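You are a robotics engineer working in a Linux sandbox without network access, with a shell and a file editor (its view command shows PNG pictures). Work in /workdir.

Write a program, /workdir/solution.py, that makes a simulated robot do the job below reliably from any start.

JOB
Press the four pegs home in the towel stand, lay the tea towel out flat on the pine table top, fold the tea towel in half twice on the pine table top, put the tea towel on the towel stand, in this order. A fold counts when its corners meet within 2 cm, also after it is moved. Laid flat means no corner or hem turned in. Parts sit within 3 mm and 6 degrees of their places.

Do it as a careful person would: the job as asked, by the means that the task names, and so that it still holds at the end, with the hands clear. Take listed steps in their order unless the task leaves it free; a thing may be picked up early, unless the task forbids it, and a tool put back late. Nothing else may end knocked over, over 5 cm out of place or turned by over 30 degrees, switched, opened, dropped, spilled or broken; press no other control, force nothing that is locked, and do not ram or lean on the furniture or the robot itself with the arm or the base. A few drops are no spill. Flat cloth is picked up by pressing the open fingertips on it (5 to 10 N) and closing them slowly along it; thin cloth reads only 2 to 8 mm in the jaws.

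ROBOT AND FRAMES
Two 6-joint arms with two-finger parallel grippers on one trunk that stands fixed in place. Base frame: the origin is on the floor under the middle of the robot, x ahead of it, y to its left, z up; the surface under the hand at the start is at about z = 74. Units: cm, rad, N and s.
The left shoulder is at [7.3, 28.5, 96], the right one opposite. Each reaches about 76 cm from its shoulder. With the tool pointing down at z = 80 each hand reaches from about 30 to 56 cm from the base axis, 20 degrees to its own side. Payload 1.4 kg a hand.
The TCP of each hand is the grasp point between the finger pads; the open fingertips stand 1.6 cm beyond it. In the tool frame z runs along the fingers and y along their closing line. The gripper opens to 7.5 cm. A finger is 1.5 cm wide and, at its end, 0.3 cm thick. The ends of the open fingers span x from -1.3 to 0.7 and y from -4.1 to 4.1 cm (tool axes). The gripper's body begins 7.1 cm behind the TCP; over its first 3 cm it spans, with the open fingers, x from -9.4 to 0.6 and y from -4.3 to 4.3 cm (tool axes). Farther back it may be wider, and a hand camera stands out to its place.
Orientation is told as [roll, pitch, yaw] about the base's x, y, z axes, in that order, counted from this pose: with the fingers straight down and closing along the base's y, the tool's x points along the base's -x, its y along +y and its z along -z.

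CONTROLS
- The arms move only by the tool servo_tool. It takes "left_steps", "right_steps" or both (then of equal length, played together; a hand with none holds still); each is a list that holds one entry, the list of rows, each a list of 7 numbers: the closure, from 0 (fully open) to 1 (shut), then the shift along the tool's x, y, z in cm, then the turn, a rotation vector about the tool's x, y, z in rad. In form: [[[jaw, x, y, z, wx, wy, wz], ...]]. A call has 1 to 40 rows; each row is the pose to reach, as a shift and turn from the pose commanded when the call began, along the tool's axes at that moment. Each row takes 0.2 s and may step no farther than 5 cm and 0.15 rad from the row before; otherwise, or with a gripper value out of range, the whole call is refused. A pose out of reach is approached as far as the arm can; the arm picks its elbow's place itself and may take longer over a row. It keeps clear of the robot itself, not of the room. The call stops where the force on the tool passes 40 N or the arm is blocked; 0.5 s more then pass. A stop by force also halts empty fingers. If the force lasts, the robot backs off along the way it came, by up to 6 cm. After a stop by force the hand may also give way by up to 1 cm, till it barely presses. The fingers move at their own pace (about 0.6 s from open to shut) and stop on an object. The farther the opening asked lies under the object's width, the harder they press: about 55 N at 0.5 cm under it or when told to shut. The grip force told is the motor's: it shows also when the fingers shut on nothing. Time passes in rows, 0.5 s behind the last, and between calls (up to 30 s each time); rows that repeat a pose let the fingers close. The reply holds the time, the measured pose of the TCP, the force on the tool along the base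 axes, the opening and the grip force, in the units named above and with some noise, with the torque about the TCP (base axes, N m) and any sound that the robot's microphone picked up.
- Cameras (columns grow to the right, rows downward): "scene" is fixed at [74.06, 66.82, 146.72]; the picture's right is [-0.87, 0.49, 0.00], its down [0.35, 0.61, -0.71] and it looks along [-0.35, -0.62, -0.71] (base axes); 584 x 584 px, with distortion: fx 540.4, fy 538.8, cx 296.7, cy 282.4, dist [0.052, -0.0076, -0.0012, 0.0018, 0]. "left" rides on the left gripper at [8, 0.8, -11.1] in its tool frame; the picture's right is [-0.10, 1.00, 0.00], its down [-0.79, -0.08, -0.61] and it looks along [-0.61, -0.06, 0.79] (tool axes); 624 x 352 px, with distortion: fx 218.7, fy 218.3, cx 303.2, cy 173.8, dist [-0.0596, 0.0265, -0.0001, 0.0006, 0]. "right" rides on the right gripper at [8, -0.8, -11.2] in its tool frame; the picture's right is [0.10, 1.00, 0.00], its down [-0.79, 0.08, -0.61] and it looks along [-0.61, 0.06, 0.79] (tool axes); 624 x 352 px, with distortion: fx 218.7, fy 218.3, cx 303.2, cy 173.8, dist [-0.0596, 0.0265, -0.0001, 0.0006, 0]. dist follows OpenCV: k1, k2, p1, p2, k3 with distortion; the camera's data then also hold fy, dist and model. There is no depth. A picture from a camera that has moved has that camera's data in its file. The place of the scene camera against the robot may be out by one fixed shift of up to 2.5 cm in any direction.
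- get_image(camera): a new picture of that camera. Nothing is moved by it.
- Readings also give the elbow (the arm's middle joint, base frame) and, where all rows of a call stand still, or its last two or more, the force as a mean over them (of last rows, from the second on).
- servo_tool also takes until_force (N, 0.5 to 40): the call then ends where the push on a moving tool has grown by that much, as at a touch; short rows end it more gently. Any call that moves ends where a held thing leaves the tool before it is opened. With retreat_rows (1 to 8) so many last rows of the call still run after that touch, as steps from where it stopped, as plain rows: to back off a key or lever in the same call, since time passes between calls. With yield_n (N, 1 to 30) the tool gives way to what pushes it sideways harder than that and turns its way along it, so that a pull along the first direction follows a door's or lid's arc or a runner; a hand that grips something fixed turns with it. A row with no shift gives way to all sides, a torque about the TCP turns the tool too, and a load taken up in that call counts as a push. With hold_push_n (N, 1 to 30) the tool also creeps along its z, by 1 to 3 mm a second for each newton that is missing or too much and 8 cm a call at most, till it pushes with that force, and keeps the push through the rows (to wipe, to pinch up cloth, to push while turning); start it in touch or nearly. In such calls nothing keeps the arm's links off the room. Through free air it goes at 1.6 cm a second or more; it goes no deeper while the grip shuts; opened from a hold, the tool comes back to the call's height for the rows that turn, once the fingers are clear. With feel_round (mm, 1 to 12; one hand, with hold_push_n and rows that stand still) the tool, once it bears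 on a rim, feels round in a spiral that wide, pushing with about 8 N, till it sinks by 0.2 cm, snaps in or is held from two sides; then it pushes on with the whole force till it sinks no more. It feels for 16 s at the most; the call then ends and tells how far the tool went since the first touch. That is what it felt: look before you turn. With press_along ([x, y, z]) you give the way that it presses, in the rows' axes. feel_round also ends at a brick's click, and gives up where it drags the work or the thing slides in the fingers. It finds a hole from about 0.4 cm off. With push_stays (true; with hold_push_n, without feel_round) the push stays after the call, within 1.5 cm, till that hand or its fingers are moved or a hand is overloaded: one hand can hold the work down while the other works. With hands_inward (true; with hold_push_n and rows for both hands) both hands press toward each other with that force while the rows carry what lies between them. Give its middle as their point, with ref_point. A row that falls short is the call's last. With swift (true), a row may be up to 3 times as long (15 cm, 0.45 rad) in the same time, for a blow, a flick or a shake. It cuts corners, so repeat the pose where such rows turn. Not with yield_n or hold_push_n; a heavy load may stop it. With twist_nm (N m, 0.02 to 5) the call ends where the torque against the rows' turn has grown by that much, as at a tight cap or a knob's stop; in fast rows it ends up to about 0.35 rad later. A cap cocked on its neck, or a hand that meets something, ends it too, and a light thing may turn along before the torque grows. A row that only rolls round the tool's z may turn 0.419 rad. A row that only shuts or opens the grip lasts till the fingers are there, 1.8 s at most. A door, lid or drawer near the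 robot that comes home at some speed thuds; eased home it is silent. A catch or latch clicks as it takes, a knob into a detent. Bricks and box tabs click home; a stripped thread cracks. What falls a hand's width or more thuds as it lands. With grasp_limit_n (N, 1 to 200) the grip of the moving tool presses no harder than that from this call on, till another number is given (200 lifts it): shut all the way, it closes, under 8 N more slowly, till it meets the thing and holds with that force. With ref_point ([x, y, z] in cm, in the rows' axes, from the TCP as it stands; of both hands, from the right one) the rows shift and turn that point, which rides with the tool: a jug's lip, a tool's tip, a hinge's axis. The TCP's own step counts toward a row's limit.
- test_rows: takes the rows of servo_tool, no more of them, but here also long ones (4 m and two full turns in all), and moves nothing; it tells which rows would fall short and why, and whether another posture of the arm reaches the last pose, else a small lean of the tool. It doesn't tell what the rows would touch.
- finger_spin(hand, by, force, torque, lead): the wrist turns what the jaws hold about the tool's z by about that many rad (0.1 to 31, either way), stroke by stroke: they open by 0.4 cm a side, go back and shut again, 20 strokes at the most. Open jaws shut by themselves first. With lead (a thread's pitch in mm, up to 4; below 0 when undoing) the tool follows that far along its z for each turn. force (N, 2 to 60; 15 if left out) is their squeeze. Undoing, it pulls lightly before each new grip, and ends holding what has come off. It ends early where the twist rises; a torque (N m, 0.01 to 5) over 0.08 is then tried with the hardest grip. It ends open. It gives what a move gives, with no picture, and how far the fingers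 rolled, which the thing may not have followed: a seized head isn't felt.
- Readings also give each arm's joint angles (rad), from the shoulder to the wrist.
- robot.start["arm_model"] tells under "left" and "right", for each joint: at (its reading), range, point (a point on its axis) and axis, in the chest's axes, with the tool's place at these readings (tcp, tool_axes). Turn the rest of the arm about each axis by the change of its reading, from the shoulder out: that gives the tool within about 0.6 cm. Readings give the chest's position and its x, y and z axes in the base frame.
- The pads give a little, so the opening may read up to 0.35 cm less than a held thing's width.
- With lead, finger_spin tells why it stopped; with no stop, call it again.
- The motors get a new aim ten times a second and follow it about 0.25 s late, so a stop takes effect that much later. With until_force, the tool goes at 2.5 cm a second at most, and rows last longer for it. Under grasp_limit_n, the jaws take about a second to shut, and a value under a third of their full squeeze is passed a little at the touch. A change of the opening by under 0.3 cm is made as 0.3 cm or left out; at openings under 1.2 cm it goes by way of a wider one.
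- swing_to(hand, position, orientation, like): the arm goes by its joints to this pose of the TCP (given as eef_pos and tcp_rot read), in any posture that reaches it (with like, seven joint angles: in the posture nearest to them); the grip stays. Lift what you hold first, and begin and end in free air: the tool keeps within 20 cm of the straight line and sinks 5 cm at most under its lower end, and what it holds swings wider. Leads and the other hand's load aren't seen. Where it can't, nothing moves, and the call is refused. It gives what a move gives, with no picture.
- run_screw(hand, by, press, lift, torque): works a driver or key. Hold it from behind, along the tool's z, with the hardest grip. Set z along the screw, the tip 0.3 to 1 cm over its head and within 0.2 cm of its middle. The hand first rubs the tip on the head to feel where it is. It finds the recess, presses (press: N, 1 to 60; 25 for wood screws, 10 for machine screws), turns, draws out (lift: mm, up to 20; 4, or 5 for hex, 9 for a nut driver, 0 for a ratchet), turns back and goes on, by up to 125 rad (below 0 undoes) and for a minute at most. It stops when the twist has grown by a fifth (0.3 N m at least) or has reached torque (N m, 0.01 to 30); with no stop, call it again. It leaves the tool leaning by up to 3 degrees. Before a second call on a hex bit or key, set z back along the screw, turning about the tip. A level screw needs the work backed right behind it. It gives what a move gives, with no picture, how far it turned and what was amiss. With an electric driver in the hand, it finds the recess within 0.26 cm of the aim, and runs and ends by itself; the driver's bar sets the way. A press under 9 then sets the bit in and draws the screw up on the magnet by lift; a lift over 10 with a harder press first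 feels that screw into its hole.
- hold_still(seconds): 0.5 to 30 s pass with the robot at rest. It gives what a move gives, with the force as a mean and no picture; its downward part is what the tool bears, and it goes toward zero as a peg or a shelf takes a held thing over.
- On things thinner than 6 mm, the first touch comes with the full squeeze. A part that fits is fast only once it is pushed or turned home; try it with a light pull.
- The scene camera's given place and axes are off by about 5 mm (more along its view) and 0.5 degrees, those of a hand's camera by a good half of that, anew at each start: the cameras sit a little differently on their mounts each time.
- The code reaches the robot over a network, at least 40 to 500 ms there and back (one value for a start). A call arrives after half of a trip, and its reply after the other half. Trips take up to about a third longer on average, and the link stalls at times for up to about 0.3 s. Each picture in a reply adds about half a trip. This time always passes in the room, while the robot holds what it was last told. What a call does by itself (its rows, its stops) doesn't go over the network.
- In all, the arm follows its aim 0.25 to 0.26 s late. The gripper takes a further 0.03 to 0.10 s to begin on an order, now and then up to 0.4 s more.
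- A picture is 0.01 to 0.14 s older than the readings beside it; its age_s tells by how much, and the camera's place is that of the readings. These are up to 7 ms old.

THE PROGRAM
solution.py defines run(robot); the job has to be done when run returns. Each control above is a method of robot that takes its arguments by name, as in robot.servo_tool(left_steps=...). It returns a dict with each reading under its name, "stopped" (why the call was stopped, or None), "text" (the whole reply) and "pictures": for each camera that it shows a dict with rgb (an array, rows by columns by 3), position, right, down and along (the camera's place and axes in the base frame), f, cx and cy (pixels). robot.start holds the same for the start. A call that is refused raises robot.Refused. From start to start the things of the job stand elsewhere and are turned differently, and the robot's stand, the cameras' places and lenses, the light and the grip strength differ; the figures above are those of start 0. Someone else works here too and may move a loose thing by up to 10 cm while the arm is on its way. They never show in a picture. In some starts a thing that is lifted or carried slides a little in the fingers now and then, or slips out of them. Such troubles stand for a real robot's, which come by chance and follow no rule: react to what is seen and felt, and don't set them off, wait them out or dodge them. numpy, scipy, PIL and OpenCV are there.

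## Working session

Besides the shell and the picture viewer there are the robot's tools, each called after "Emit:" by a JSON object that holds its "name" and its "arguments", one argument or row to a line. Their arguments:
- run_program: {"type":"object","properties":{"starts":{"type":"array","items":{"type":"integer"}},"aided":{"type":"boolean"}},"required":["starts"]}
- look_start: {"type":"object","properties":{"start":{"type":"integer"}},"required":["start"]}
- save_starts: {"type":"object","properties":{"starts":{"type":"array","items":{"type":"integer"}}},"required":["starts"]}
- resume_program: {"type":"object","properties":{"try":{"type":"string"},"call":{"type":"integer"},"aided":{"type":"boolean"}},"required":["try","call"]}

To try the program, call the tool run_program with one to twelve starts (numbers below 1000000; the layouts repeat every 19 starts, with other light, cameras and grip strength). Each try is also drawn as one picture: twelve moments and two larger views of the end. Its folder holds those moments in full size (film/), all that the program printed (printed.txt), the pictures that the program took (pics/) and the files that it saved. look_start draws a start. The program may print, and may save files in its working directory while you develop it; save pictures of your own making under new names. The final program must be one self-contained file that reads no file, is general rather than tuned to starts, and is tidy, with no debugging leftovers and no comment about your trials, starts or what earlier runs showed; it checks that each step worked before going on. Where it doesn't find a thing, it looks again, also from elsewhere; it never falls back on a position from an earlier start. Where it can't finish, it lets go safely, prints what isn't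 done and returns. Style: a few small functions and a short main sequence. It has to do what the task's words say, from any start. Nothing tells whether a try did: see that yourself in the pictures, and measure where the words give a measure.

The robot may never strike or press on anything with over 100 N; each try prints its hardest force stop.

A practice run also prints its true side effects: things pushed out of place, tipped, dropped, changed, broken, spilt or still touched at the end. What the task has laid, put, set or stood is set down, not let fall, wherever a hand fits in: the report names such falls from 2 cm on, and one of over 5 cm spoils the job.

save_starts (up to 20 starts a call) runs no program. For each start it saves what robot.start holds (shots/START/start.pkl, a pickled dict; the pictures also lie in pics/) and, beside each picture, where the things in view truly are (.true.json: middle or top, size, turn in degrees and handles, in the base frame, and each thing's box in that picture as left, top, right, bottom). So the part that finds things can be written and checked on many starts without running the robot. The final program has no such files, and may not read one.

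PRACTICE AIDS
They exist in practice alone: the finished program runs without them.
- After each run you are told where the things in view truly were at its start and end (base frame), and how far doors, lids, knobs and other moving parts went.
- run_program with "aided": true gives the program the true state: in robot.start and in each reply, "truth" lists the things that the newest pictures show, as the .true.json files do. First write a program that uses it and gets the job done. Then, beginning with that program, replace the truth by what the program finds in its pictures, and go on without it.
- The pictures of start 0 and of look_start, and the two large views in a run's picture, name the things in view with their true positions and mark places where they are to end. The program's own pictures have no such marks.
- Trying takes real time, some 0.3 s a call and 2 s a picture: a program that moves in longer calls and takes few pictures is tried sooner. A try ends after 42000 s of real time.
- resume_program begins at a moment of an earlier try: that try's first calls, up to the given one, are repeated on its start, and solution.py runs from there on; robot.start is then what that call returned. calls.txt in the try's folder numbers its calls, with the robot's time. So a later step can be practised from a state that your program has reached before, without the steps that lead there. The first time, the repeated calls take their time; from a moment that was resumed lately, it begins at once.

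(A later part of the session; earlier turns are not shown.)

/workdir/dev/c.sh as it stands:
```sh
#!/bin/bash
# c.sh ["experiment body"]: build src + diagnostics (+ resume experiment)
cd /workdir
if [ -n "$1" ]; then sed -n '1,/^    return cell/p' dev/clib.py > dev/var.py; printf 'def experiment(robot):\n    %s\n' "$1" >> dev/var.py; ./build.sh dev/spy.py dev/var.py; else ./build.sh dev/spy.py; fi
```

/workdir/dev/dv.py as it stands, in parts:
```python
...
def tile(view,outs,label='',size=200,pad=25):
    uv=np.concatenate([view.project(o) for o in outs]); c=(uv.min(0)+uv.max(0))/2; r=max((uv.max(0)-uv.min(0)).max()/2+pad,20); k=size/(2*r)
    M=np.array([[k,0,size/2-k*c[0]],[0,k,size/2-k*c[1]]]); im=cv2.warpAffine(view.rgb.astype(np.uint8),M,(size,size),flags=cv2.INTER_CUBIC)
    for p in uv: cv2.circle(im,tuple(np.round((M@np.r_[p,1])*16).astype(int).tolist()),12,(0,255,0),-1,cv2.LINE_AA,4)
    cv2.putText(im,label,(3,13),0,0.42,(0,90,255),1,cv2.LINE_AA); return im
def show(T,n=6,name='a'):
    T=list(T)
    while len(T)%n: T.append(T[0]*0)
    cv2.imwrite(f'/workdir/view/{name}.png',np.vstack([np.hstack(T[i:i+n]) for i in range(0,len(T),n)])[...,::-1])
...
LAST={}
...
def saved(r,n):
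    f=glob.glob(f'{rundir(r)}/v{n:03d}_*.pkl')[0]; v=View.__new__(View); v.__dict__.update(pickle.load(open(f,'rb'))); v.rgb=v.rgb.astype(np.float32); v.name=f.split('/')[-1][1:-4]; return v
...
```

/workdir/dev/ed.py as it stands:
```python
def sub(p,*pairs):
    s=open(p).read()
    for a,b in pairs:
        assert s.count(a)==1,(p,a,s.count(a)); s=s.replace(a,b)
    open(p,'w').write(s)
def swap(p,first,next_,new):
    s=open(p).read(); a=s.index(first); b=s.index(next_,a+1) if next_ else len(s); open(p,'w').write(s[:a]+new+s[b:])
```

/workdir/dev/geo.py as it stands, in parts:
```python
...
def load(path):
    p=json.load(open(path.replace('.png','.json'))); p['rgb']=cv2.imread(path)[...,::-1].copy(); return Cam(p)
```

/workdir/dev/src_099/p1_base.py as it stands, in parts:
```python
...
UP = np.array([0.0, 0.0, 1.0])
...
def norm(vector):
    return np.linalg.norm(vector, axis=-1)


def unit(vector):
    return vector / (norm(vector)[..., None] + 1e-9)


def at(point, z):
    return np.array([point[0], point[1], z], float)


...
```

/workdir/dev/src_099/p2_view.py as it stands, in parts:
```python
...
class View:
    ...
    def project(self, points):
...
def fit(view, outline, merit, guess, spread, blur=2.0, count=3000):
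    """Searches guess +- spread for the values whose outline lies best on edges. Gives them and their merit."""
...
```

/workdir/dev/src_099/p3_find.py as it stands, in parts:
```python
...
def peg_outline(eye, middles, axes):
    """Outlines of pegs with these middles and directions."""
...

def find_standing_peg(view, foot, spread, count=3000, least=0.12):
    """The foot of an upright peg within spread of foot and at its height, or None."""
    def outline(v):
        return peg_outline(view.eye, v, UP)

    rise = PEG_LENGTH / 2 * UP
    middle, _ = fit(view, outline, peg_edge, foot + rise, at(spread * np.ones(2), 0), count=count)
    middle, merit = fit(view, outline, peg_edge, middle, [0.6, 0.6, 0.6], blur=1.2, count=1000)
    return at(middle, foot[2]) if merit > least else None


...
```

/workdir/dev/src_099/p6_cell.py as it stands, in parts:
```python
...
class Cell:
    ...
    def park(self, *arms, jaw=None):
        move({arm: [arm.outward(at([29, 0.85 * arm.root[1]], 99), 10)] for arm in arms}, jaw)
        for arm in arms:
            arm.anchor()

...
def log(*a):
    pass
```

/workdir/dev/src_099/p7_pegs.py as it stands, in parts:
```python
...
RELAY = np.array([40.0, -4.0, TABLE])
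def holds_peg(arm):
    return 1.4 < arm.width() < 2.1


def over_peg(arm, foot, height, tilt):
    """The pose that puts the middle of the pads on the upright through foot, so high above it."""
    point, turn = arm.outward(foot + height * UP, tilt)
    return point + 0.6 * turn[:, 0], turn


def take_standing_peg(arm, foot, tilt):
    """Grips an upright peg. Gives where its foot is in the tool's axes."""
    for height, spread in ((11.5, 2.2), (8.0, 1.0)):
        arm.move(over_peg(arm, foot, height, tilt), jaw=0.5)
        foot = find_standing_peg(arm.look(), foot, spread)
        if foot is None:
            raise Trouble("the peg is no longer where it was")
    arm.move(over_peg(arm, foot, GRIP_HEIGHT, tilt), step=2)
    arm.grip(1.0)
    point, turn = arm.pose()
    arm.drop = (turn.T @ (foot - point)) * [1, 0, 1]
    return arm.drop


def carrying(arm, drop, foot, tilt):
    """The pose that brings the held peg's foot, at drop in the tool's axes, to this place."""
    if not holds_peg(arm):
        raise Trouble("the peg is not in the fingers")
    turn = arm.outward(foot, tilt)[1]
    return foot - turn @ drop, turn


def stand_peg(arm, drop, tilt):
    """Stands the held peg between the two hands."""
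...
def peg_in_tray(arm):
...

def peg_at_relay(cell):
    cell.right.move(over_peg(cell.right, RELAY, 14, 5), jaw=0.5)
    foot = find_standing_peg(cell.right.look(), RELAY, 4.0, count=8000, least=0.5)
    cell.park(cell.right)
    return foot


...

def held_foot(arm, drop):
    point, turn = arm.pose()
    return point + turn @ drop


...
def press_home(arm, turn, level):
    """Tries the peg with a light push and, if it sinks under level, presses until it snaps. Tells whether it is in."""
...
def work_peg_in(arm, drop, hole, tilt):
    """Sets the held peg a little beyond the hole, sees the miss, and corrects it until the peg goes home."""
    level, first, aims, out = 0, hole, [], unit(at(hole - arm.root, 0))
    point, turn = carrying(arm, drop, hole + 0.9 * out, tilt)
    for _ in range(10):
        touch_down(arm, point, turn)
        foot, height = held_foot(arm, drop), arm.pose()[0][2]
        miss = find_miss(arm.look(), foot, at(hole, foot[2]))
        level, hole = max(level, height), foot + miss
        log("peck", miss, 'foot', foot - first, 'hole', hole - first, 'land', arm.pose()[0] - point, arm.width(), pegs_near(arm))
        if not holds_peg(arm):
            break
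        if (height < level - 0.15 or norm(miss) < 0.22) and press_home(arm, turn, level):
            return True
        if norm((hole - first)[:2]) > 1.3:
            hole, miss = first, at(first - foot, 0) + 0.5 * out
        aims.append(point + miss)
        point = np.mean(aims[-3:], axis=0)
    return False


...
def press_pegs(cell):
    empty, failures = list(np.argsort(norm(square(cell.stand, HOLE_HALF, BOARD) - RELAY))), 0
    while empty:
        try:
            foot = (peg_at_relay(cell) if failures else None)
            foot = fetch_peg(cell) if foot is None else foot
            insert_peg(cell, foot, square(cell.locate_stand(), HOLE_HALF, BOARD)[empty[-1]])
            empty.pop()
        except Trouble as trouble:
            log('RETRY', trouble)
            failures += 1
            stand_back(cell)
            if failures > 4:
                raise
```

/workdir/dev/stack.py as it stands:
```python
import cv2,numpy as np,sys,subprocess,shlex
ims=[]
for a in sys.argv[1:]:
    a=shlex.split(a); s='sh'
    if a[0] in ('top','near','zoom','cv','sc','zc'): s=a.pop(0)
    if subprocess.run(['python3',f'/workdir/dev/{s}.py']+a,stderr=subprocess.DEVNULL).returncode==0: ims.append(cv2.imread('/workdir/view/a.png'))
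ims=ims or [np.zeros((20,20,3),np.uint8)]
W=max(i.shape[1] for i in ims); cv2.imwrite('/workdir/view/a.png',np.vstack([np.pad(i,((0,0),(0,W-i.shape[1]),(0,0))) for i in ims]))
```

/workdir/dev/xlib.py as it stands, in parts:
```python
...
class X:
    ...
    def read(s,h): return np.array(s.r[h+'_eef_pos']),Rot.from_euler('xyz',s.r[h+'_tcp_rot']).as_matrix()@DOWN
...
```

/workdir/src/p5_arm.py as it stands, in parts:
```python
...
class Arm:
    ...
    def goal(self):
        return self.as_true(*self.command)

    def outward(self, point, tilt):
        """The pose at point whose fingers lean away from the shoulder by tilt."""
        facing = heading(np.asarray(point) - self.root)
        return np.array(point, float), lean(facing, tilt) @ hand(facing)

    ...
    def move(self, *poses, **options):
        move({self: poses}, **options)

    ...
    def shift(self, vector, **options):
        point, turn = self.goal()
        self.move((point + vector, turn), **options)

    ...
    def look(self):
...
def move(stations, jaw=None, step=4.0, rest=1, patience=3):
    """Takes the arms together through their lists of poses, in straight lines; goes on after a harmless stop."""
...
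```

```bash
cd /workdir; grep -v "fit\|width" runs/103_start72/log.txt | cut -c1-230 | sed -n 2,20p
```

```text
  31.7 c18 p6 calibration [52.24, 40.75, -14.18] [[0.07, -0.2, 0.31], [-0.47, -4.39, 0.09], [0.04, -3.68, 4.78]] [0.85, -1.27, -0.78] 5.63 [4, 4, 4, 3, 3] [51.7, 41.1, 74.8]
  55.5 c34 p10 carried 1.68 [true [40.4, -3.8, 79.9] tilt 1 inhand [-0.7, -0.0, 1.6] tohole ]
  81.2 c52 p15 held [2.47, -0.26, 2.9] 48 [true [40.0, -3.7, 80.3] tilt 3 inhand [0.8, 0.2, 0.3] tohole ]
  97.1 c61 p18 peck [-1.44, -0.97, 0.0] foot [0.92, 0.56, 0.27] hole [-0.53, -0.41, 0.27] land [0.03, 0.25, 0.25] 1.64 [true [67.8, 51.0, 78.7] tilt 3 inhand [0.9, -0.1, 0.5] tohole [-1.25, -0.98]]
 102.5 c64 p19 peck [0.28, -0.12, 0.0] foot [-0.82, -0.43, 0.19] hole [-0.55, -0.55, 0.19] land [-0.21, 0.26, 0.19] 1.64 [true [66.2, 50.1, 78.7] tilt 4 inhand [0.8, -0.1, 0.6] tohole [0.45, -0.08]]
 107.8 c67 p20 peck [0.24, -0.11, 0.0] foot [-0.81, -0.44, 0.19] hole [-0.57, -0.55, 0.19] land [-0.35, 0.29, 0.19] 1.64 [true [66.2, 50.0, 78.7] tilt 3 inhand [0.8, -0.1, 0.5] tohole [0.45, 0.02]]
 112.9 c70 p21 peck [0.1, -0.01, 0.0] foot [-0.66, -0.53, 0.16] hole [-0.56, -0.54, 0.16] land [-0.29, 0.24, 0.15] 1.64 [true [66.4, 50.0, 78.7] tilt 4 inhand [0.7, -0.1, 0.6] tohole [0.25, 0.02]]
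 117.4 c72 p21 press 13 -0.37 -0.05
 121.9 c75 p22 peck [0.1, 0.08, 0.0] foot [-0.44, -0.58, 0.1] hole [-0.35, -0.5, 0.1] land [-0.18, 0.24, 0.12] 1.64 [true [66.5, 49.9, 78.7] tilt 8 inhand [0.8, -0.1, 0.5] tohole [0.15, 0.12]]
 126.3 c77 p22 press 13 -0.43 -0.19
 130.8 c80 p23 peck [0.08, 0.04, 0.0] foot [-0.35, -0.51, 0.13] hole [-0.27, -0.47, 0.13] land [-0.15, 0.27, 0.08] 1.64 [true [66.6, 50.0, 78.7] tilt 10 inhand [0.8, -0.1, 0.5] tohole [0.05, 0.02]]
 135.3 c82 p23 press 13 -0.42 -0.16
 139.6 c85 p24 peck [0.34, 0.15, 0.0] foot [-0.46, -0.57, 0.1] hole [-0.12, -0.42, 0.1] land [-0.25, 0.2, 0.1] 1.64 [true [66.5, 49.9, 78.7] tilt 12 inhand [0.8, -0.1, 0.4] tohole [0.15, 0.12]]
 144.2 c87 p24 press 13 -0.46 -0.1
 148.5 c90 p25 peck [-0.21, -0.16, 0.0] foot [-0.35, -0.45, 0.03] hole [-0.55, -0.61, 0.03] land [-0.29, 0.24, 0.03] 1.64 [true [66.6, 50.0, 78.6] tilt 16 inhand [0.8, -0.1, 0.5] tohole [0.05, 0.02]]
 153.0 c92 p25 press 13 -0.54 -0.23
 157.4 c95 p26 peck [-0.06, -0.08, 0.0] foot [-0.22, -0.44, -0.08] hole [-0.28, -0.52, -0.08] land [-0.13, 0.3, -0.03] 1.64 [true [66.6, 50.0, 78.6] tilt 18 inhand [0.8, -0.1, 0.3] tohole [0.05, 0.02]]
 162.0 c97 p26 press 13 -0.6 -0.28
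 166.2 c100 p27 peck [0.32, 0.17, 0.0] foot [-0.34, -0.55, 0.08] hole [-0.01, -0.38, 0.08] land [-0.27, 0.22, -0.02] 1.64 [true [66.5, 49.9, 78.7] tilt 21 inhand [0.8, -0.1, 0.3] tohole [0.15, 0.12]]
```

```bash
cd /workdir; cat > dev/pk.py <<'E'
import re,glob,sys,numpy as np
rows=[]
for pat in sys.argv[1:]:
  for r in sorted(glob.glob(f'/workdir/runs/{pat}_*')):
    try: L=open(r+'/log.txt').read().splitlines()
    except: continue
    cur=None
    for l in L:
        m=re.search(r' held \[.*?\] (\d+) \[true .*tilt (\d+)',l)
        if m: cur=dict(run=r[-11:],lean=int(m[1]),t0=int(m[2]),p=[],ok=False); rows.append(cur)
        m=re.search(r'peck (\[.*?\]) foot (\[.*?\]) hole .*\[true (\[.*?\]) tilt (\d+) .* tohole (\[.*?\])',l)
        if m and cur:
            miss,foot,c,tilt,th=[eval(x) for x in m.groups()]; out=np.array(c[:2])-[6,30]; out/=np.linalg.norm(out); A=np.array([out,[-out[1],out[0]]])
            cur['p'].append([A@miss[:2],A@th,c[2],tilt,0])
        if ' press ' in l and cur and cur['p']: cur['p'][-1][4]+=1
        if 'snap' in l and cur: cur['ok']=True
import collections
print(len(rows),collections.Counter(len(x['p']) for x in rows))
for lo,hi in ((0,20),(20,30),(30,38),(38,60)):
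    R=[x for x in rows if lo<=x['lean']<hi and len(x['p'])>1]
    e=np.array([x['p'][0][0]-x['p'][0][1] for x in R]); s=np.array([x['p'][1][1] for x in R])
    print(lo,hi,len(R),'est err',e.mean(0).round(2),e.std(0).round(2),'2nd true',s.mean(0).round(2),s.std(0).round(2),'pecks',np.mean([len(x['p']) for x in R]).round(2))
for x in rows:
    if len(x['p'])>3 or not x['ok']: print(x['run'],x['lean'],x['ok'],' | '.join(f"{p[0][0]:.2f},{p[0][1]:.2f} T{p[1][0]:.2f},{p[1][1]:.2f} t{p[3]}"+'P'*p[4] for p in x['p'][:6]))
E
python3 dev/pk.py 084 088 094 099 103; python3 dev/stack.py "103_start82 40,41,42,43 300 full"
```

```text
241 Counter({2: 187, 3: 26, 1: 11, 0: 8, 4: 5, 5: 2, 8: 1, 10: 1})
0 20 116 est err [0.02 0.  ] [0.09 0.09] 2nd true [-0.  0.] [0.12 0.11] pecks 2.2
20 30 37 est err [-0.05 -0.03] [0.06 0.08] 2nd true [0.03 0.02] [0.1 0.1] pecks 2.16
30 38 50 est err [-0.04 -0.03] [0.07 0.09] 2nd true [0.02 0.01] [0.09 0.1 ] pecks 2.14
38 60 19 est err [-0.02 -0.06] [0.16 0.08] 2nd true [-0.05  0.04] [0.34 0.15] pecks 3.05
/084_start1 36 True -0.77,-0.47 T-0.68,-0.53 t1 | -0.47,-0.05 T-0.39,-0.08 t1 | -0.45,0.04 T-0.37,0.02 t0 | 0.08,0.02 T0.02,-0.05 t0P
/088_start0 24 False 
088_start10 20 True -0.20,-0.41 T-0.14,-0.38 t2 | -0.27,0.09 T-0.21,0.16 t1 | -0.26,-0.02 T-0.14,0.04 t1 | 0.23,-0.06 T0.06,-0.02 t1P
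094_start30 10 False 
094_start31 40 False 0.59,-0.13 T0.07,0.01 t1 | 0.27,-0.01 T-1.35,-0.23 t1
094_start33 38 False 0.25,-0.09 T0.25,-0.03 t2 | 0.07,0.14 T-0.03,0.20 t2P | -0.07,-0.20 T-0.07,-0.19 t2P | -0.02,-0.08 T-0.05,0.01 t2P | 0.65,-0.11 T0.05,-0.01 t2
094_start33 10 True -0.36,-0.03 T-0.30,0.05 t1 | 0.09,-0.23 T0.04,-0.17 t1 | 0.17,-0.14 T0.02,0.05 t1 | -0.27,0.08 T-0.17,0.11 t1 | -0.02,0.12 T0.05,0.14 t1PP
094_start37 26 True -0.48,-0.21 T-0.53,-0.15 t0 | 0.01,-0.10 T-0.05,-0.03 t0P | 0.18,-0.13 T0.05,-0.07 t0 | 0.13,-0.01 T-0.01,0.06 t0P
099_start60 38 True -0.50,-0.42 T-0.41,-0.44 t1 | 0.16,0.07 T0.28,0.08 t1P | 0.18,-0.04 T0.18,-0.02 t3P | 0.17,0.17 T0.07,0.17 t5 | 0.16,-0.14 T0.08,-0.13 t5P | 0.16,-0.14 T0.08,-0.13 t6P
103_start72 48 False -1.68,-0.46 T-1.50,-0.53 t3 | 0.23,-0.20 T0.40,-0.22 t4 | 0.19,-0.18 T0.43,-0.12 t3 | 0.09,-0.04 T0.24,-0.06 t4P | 0.12,0.04 T0.18,0.07 t8P | 0.09,0.01 T0.05,0.00 t10P
103_start72 48 False 
103_start72 48 False 
103_start72 48 False 
103_start72 48 False 
103_start75 10 True -0.54,-0.03 T-0.73,-0.02 t1 | -0.02,-0.23 T-0.18,-0.26 t0 | 0.03,0.10 T-0.06,0.01 t0P | 0.08,-0.07 T-0.10,-0.08 t0PP
103_start80 10 True -0.26,-0.46 T-0.34,-0.34 t1 | -0.14,0.17 T-0.09,0.21 t1 | -0.03,0.26 T-0.07,0.31 t1 | -0.08,-0.01 T-0.02,0.09 t1PP
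103_start82 24 False 
103_start82 24 False 
```

View /workdir/view/a.png

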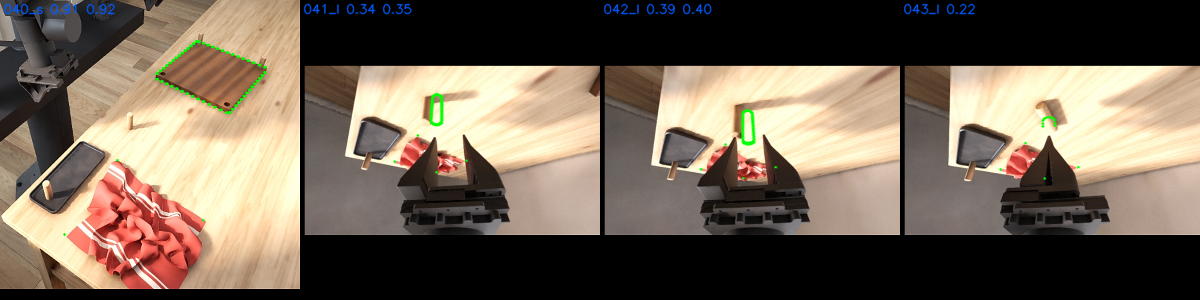

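```bash
cd /workdir; cat > /tmp/t.py <<'E'
exec(open('/workdir/dev/dv.py').read())
T=[]
for n in (41,42,52,53,27,28):
    v=saved('103_start82',n); P=[t for t in v.truth if t['name']=='pine peg' and norm(np.array(t['centre'])[:2]-[40,-4])<2]
    c=np.array(P[0]['centre']); o=peg_outline(v.eye,c[None],UP)
    x,m=fit(v,lambda q:peg_outline(v.eye,q,UP),peg_edge,c,[0.6,0.6,0.6],blur=1.2,count=1000)
    x2,m2=fit(v,lambda q:peg_outline(v.eye,q,UP),any_edge,c,[0.6,0.6,0.6],blur=1.2,count=1000)
    px=v.project(x2).astype(int); col=v.rgb[px[1],px[0]]
    print(n,x-c,m,x2-c,m2,col,col/col.sum())
    T.append(tile(v,[peg_outline(v.eye,x2[None],UP)[0][::3]],str(n),200,22))
show(T,6)
E
python3 /tmp/t.py
```

```text
41 [ 0.   -0.6  -0.19] 0.47877812 [ 0.01 -0.6  -0.18] 0.47905856 [147.  98.  60.] [0.48 0.32 0.2 ]
42 [-0.04 -0.6  -0.19] 0.45302242 [-0.03 -0.6  -0.18] 0.4530448 [138.  93.  58.] [0.48 0.32 0.2 ]Traceback (most recent call last):
  File "/tmp/t.py", line 5, in <module>
    c=np.array(P[0]['centre']); o=peg_outline(v.eye,c[None],UP)
               ~^^^
IndexError: list index out of range
```

View /workdir/view/a.png

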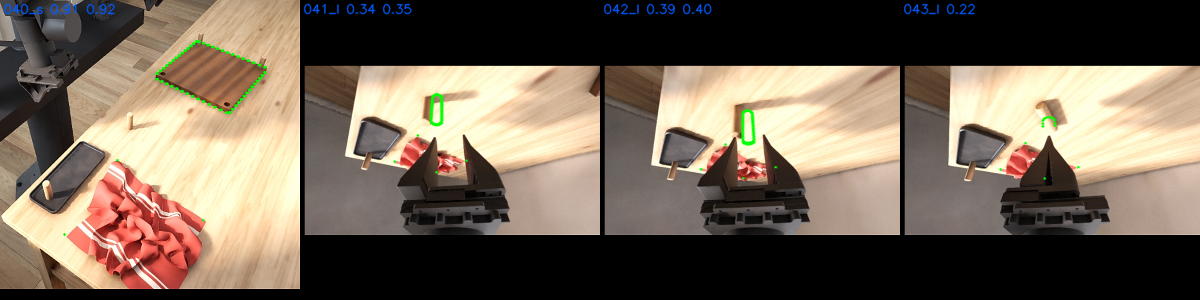

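```bash
cd /workdir; cat > /tmp/t.py <<'E'
exec(open('/workdir/dev/dv.py').read())
T=[]
for n in (38,39,41,42,27,28):
    v=saved('103_start82',n); P=[t for t in v.truth if t['name']=='pine peg' and norm(np.array(t['centre'])[:2]-[40,-4])<4]
    c=np.array(P[0]['centre']); o=peg_outline(v.eye,c[None],UP)
    x2,m2=fit(v,lambda q:peg_outline(v.eye,q,UP),any_edge,c,[0.6,0.6,0.6],blur=1.2,count=1000)
    print(n,c,P[0]['tilt'],x2-c,m2)
    T.append(tile(v,[o[0][::3]],str(n),200,22))
show(T,6)
E
python3 /tmp/t.py; grep -c . runs/103_start82/log.txt; python3 -c "
import pickle
for n,o,m,x in pickle.load(open('/workdir/runs/103_start82/fits.pk','rb')):
    if 38<=n<=43 or 50<=n<=54: print(n,round(m,2),x.round(2))"
```

```text
38 [39.9 -4.1 80.1] 0 [ 0.43 -0.5  -0.6 ] 0.056426745
39 [39.9 -4.  77. ] 0 [ 0.45 -0.12 -0.6 ] 0.1819913
41 [39.9 -4.  77. ] 0 [ 0.01 -0.6  -0.18] 0.47908145
42 [39.9 -4.  77. ] 0 [-0.03 -0.6  -0.18] 0.4530448
27 [39.9 -4.1 77. ] 0 [ 0.02 -0.6  -0.43] 0.4445838
28 [39.9 -4.1 77. ] 0 [ 0.01 -0.6  -0.38] 0.62439203
46
39 0.12 [41.66 -2.   77.  ]
39 0.15 [42.05 -1.4  76.85]
40 0.92 [50.21 33.78 75.7  -5.94  0.    0.  ]
40 0.91 [50.27 33.53 75.9  -5.66  0.    0.  ]
40 0.92 [50.21 33.76 75.72 -5.82  0.    0.  ]
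41 0.34 [40.95 -3.13 77.  ]
41 0.35 [41.16 -3.5  76.4 ]
42 0.39 [41.94 -4.49 77.  ]
42 0.4 [42.24 -4.9  76.4 ]
43 0.22 [ 0.08 -0.14  0.  ]
50 0.18 [40.24 -4.53 77.  ]
50 0.19 [40.44 -4.31 76.41]
51 0.92 [50.22 33.81 75.7  -5.95  0.    0.  ]
51 0.91 [50.26 33.55 75.87 -5.86  0.    0.  ]
51 0.92 [50.24 33.66 75.8  -5.95  0.    0.  ]
52 0.34 [42.31 -2.3  77.  ]
52 0.34 [42.6  -2.51 76.43]
53 0.25 [42.49 -2.15 77.  ]
53 0.26 [42.82 -2.46 76.4 ]
54 0.26 [0.06 0.7  0.  ]
```

View /workdir/view/a.png

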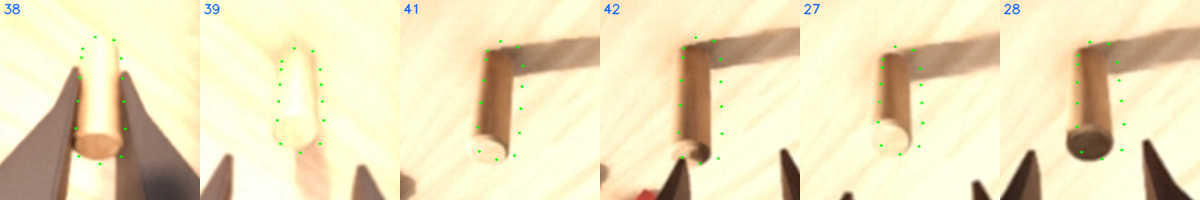

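```bash
cd /workdir; cat > /tmp/t.py <<'E'
exec(open('/workdir/dev/dv.py').read())
from multiprocessing import Pool
def job(r):
    out=[]
    try: F=pickle.load(open(r+'/fits.pk','rb'))
    except: return out
    ns=sorted({n for n,o,m,x in F if len(x)==3 and abs(x[2]-77)<0.01 and norm(x[:2]-[40,-4])<5})[:6]
    for n in ns:
        v=saved(r.split('/')[-1],n); P=[t for t in v.truth or [] if t['name']=='pine peg' and norm(np.array(t['centre'])[:2]-[40,-4])<2 and t['tilt']<5]
        if not P: continue
        c=at(P[0]['centre'],74); f=find_standing_peg(v,RELAY,2.6,least=0); m=LAST['m']
        g=find_standing_peg(v,RELAY+[-5.5,1,0] if n%2 else RELAY+[2,6,0],2.6,least=0); m2=LAST['m']
        out.append((r[-11:],n,v.name[4],float(norm(f-c)),float(m),float(m2)))
    return out
R=sum(Pool(8).map(job,sorted(glob.glob('/workdir/runs/094_*')+glob.glob('/workdir/runs/099_*')+glob.glob('/workdir/runs/103_*'))),[])
pickle.dump(R,open('/tmp/relay.pk','wb'))
for s in 'rl':
    A=np.array([x[3:] for x in R if x[2]==s]); good=A[:,0]<1.3
    print(s,len(A),'good',good.sum(),np.percentile(A[good,1],[0,2,5,10,25,50]),'wrong',np.sort(A[~good,1]),'empty',np.percentile(A[:,2],[50,90,97,100]), 'err',np.percentile(A[good,0],[50,90,100]))
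print([(x[0][-2:],x[1],x[2],round(x[3],1),round(x[4],2)) for x in R if x[4]<0.3 or x[3]>1.3])
E
nproc; time python3 /tmp/t.py
```

```text
2
r 71 good 68 [0.26 0.31 0.31 0.36 0.52 0.71] wrong [0.18 0.19 0.29] empty [0.22 0.27 0.28 0.3 ] err [0.35 0.69 0.86]
l 142 good 140 [0.33 0.38 0.43 0.46 0.5  0.59] wrong [0.55 0.72] empty [0.15 0.24 0.28 0.36] err [0.73 1.08 1.28]
[('69', 14, 'l', 1.3, 0.55), ('73', 11, 'r', 2.9, 0.29), ('73', 25, 'r', 0.2, 0.26), ('79', 14, 'l', 1.3, 0.72), ('82', 11, 'r', 3.9, 0.19), ('82', 25, 'r', 3.9, 0.18)]
real	1m6.153s
user	1m50.842s
sys	0m19.196s
```

```bash
cd /workdir; cat > /tmp/t.py <<'E'
import re,glob,sys,numpy as np
rows=[]
for pat in ('084','088','094','099','103'):
  for r in sorted(glob.glob(f'/workdir/runs/{pat}_*')):
    try: L=open(r+'/log.txt').read().splitlines()
    except: continue
    for l in L:
        m=re.search(r' held \[.*?\] (\d+) ',l)
        if m: lean=int(m[1]); level=-9; k=0
        m=re.search(r'peck (\[.*?\]) foot (\[.*?\]) hole .*\[true (\[.*?\]) tilt (\d+) .* tohole (\[.*?\])',l)
        if m:
            miss,foot,c,tilt,th=[eval(x) for x in m.groups()]; out=np.array(c[:2])-[6,30]; out/=np.linalg.norm(out); A=np.array([out,[-out[1],out[0]]])
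            level=max(level,foot[2]); k+=1; rows.append([lean,k,*(A@miss[:2]),*(A@th),foot[2]-level,c[2],tilt,0,0])
        if ' press ' in l: rows[-1][9]=1
        if 'snap' in l: rows[-1][10]=1
R=np.array(rows); np.set_printoptions(precision=2,suppress=True,linewidth=200)
sunk=R[:,6]<-0.15
print('sunk',sunk.sum(),'snap',R[sunk,10].sum())
B=R[~sunk&(R[:,9]==1)]; print('blind presses',len(B),'ok',B[:,10].sum())
print('lean k est true sink z tilt . ok')
for b in B[B[:,0]>=0]:
    if b[8]<6 and (b[10]==0 or b[1]>1): print(b[[0,1,2,3,4,5,6,7,10]])
print('first', B[(B[:,1]==1)][:,[0,2,3,4,5,7,10]])
E
python3 /tmp/t.py | cut -c1-100 | head -70
```

```text
sunk 180 snap 172.0
blind presses 76 ok 58.0
lean k est true sink z tilt . ok
[24.    2.    0.13  0.06  0.08  0.05 -0.15 78.5   1.  ]
[10.    2.    0.09 -0.08  0.25 -0.2  -0.11 78.6   1.  ]
[36.    4.    0.08  0.02  0.02 -0.05 -0.11 78.6   1.  ]
[10.    2.    0.18  0.11  0.06  0.06 -0.07 78.6   1.  ]
[10.    2.    0.14  0.05 -0.01 -0.04 -0.08 78.6   1.  ]
[42.    2.    0.12 -0.09  0.13  0.11  0.   78.7   1.  ]
[36.    2.   -0.02  0.17 -0.05  0.29 -0.01 78.7   0.  ]
[36.    3.    0.12  0.08  0.09  0.11 -0.14 78.5   1.  ]
[10.    2.   -0.05  0.13 -0.16  0.09 -0.09 78.6   1.  ]
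[10.    2.    0.18  0.07  0.13  0.01 -0.07 78.6   1.  ]
[28.    1.    0.09  0.01  0.03 -0.05  0.   78.3   0.  ]
[10.    2.    0.07  0.07 -0.14  0.06 -0.13 78.6   1.  ]
[10.    2.    0.11 -0.06  0.11 -0.04 -0.13 78.6   1.  ]
[10.    2.    0.07  0.17  0.13  0.28 -0.02 78.7   0.  ]
[10.    2.    0.04  0.06  0.28 -0.04 -0.13 78.6   1.  ]
[10.    2.    0.07 -0.11 -0.05 -0.01 -0.11 78.6   1.  ]
[10.    2.    0.06  0.07 -0.08  0.05 -0.09 78.6   1.  ]
[10.    3.   -0.12 -0.14 -0.12 -0.06 -0.1  78.6   1.  ]
[36.    2.    0.07  0.07 -0.    0.16 -0.13 78.6   0.  ]
[18.    2.    0.14 -0.01  0.11 -0.04 -0.14 78.5   1.  ]
[10.    2.    0.11  0.13  0.06 -0.01 -0.12 78.6   1.  ]
[10.    2.   -0.11  0.09  0.07  0.19 -0.14 78.6   1.  ]
[10.    2.    0.14 -0.13  0.05 -0.06 -0.07 78.6   1.  ]
[10.    2.    0.11  0.1   0.14 -0.02 -0.07 78.6   1.  ]
[10.    2.    0.1   0.13 -0.02 -0.05 -0.12 78.6   1.  ]
[10.    2.   -0.14  0.03 -0.13  0.18 -0.09 78.6   1.  ]
[10.    2.    0.18  0.06  0.04  0.02 -0.14 78.6   1.  ]
[10.    2.   -0.04  0.02  0.02  0.06 -0.07 78.6   1.  ]
[10.    2.    0.08  0.05 -0.12  0.06 -0.13 78.6   1.  ]
[10.    2.    0.04 -0.02  0.05 -0.03 -0.06 78.6   1.  ]
[10.    2.    0.04  0.15  0.03  0.16 -0.06 78.6   1.  ]
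[10.    2.    0.1   0.06  0.06  0.01 -0.13 78.6   1.  ]
[38.    2.    0.07  0.14 -0.03  0.2  -0.01 78.6   0.  ]
[38.    3.   -0.07 -0.2  -0.07 -0.19  0.   78.7   0.  ]
[38.    3.   -0.08  0.02 -0.05  0.01 -0.04 78.7   1.  ]
[10.    2.    0.07  0.01  0.03  0.08 -0.14 78.6   1.  ]
[10.    2.    0.03 -0.13  0.01 -0.05 -0.1  78.6   1.  ]
[26.    2.    0.01 -0.1  -0.05 -0.03 -0.08 78.6   0.  ]
[10.    2.   -0.15 -0.15 -0.13 -0.19 -0.04 78.7   0.  ]
[10.    2.    0.18  0.11  0.17 -0.03 -0.14 78.6   1.  ]
[38.    2.    0.16  0.07  0.28  0.08 -0.01 78.7   0.  ]
[38.    3.    0.18 -0.04  0.18 -0.02 -0.02 78.7   0.  ]
[38.    5.    0.16 -0.14  0.08 -0.13 -0.04 78.7   0.  ]
[10.    2.    0.05  0.2   0.06  0.04 -0.06 78.6   0.  ]
[10.    2.    0.03 -0.08  0.18 -0.16 -0.15 78.5   1.  ]
[10.    2.   -0.07 -0.1   0.09 -0.11 -0.1  78.6   1.  ]
[10.    2.   -0.1   0.07 -0.09  0.13 -0.15 78.5   1.  ]
[10.    2.   -0.18  0.02 -0.23 -0.03 -0.03 78.7   0.  ]
[10.    2.    0.17  0.11  0.15 -0.12 -0.14 78.6   1.  ]
[48.    4.    0.09 -0.04  0.24 -0.06 -0.11 78.7   0.  ]
[10.    3.    0.05  0.15  0.03  0.08 -0.09 78.6   1.  ]
[10.    2.    0.    0.12  0.12 -0.   -0.12 78.6   1.  ]
[10.    2.   -0.1   0.09  0.09  0.07 -0.11 78.6   1.  ]
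[10.    3.    0.03  0.1  -0.06  0.01 -0.1  78.6   0.  ]
[10.    2.   -0.1   0.08  0.13  0.03 -0.12 78.6   1.  ]
[28.    2.    0.02 -0.15  0.13 -0.14 -0.05 78.6   1.  ]
[10.    2.    0.03 -0.09 -0.02 -0.05 -0.1  78.6   1.  ]
[30.    2.   -0.04 -0.08 -0.06 -0.03 -0.06 78.6   1.  ]
[10.    2.    0.03  0.14 -0.03  0.15 -0.02 78.7   1.  ]
[10.    2.    0.04 -0.11 -0.06 -0.07 -0.12 78.6   1.  ]
[10.    3.    0.11 -0.13 -0.01  0.06 -0.12 78.6   1.  ]
[10.    2.    0.08  0.07  0.06 -0.01 -0.1  78.6   1.  ]
first [[10.    0.06 -0.04  0.15  0.03 78.6   1.  ]
 [28.    0.09  0.01  0.03 -0.05 78.3   0.  ]
 [10.    0.04  0.07 -0.37 -0.04 78.5   1.  ]
 [24.   -0.01 -0.12  0.01 -0.07 78.6   1.  ]
 [10.   -0.11 -0.15 -0.25 -0.14 78.6   1.  ]
```

```bash
cd /workdir; cat > /tmp/e.py <<'E'
exec(open('dev/ed.py').read())
sub('src/p3_find.py',("count=3000, least=0.12","count=3000, least=0.3"))
P='src/p7_pegs.py'
sub(P,("((11.5, 2.2), (8.0, 1.0))","((11.5, 2.6), (8.0, 1.0))"),
("""    level, first, aims, out = 0, hole, [], unit(at(hole - arm.root, 0))
""","""    level, first, aims, presses, out = 0, hole, [], 0, unit(at(hole - arm.root, 0))
"""),
("""        if not holds_peg(arm):
            break
        if (height < level - 0.15 or norm(miss) < 0.22) and press_home(arm, turn, level):
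            return True
""","""        if holds_peg(arm) and (height < level - 0.15 or norm(miss) < 0.22):
            presses += 1
            if press_home(arm, turn, level):
                return True
        if presses == 3 or not holds_peg(arm):
            break
"""),
("""        aims.append(point + miss)
        point = np.mean(aims[-3:], axis=0)
""","""        hidden_behind_peg = miss @ out > 0.07
        aims.append(point + miss + 0.15 * hidden_behind_peg * out)
        point = np.mean(aims[-2:], axis=0)
"""),
("""            foot = (peg_at_relay(cell) if failures else None)
            foot = fetch_peg(cell) if foot is None else foot
""","""            foot = peg_left_standing(cell) if failures else None
            foot = fetch_peg(cell) if foot is None else foot
"""))
swap(P,"def peg_at_relay","def held_foot",'''def peg_left_standing(cell):
    """The foot of a peg that stands on the table between the hands, or None."""
    for arm, tilt in ((cell.left, 10), (cell.right, 5)):
        arm.move(over_peg(arm, RELAY, 16, tilt), jaw=0.5)
        foot = find_standing_peg(arm.look(), RELAY, 9.0, count=15000, least=0.4)
        cell.park(arm)
        if foot is not None:
            return foot
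    return None


def fetch_peg(cell):
    """The right hand brings a peg from the tray to the left one. Gives its foot."""
    right = cell.right
    drop = take_standing_peg(right, peg_in_tray(right), 5)
    right.shift(7 * UP, step=2)
    right.move((at(RELAY, right.goal()[0][2]), right.outward(RELAY, 5)[1]), step=2.5)
    stand_peg(right, drop, 5)
    cell.park(right)
    return RELAY


''')
E
python3 /tmp/e.py; dev/c.sh; cat dev/su.py
```

```text
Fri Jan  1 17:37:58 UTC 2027
# su.py RUN: one line per start
import sys,glob,json,numpy as np
def g(v): return '['+' '.join(map(g,v))+']' if isinstance(v,list) else '%.1f'%v
for d in sorted(glob.glob('/workdir/runs/'+sys.argv[1]+'*'),key=lambda x:int(x.split('start')[-1])):
    L=[json.loads(l) for l in open(d+'/data.jsonl')]; o=[]
    for j in L:
        k=j['kind']
        if k=='flat': o.append(('F' if j['ok'] else 'notF')+'%.1f/%.1f'%(j['sides'][0],min(j['sides'][1],j['sides'][3])))
        if k=='iron1': o.append('AD'+g(j['AD'])+' BC'+g(j['BC']))
        if k=='face': o.append('w%.2f z'%j['w']+g([q[2] for q in j['jaws']]))
        if k=='fold2': o.append('f2 %.1f '%j['worst']+g(j['miss']))
        if k=='iron2': o.append('i%.1f'%j['w1'])
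        if k=='end': o.append('END %.1f '%j['worst']+g(j['centre'][:2]))
    print(d.split('start')[-1],' '.join(o))
```

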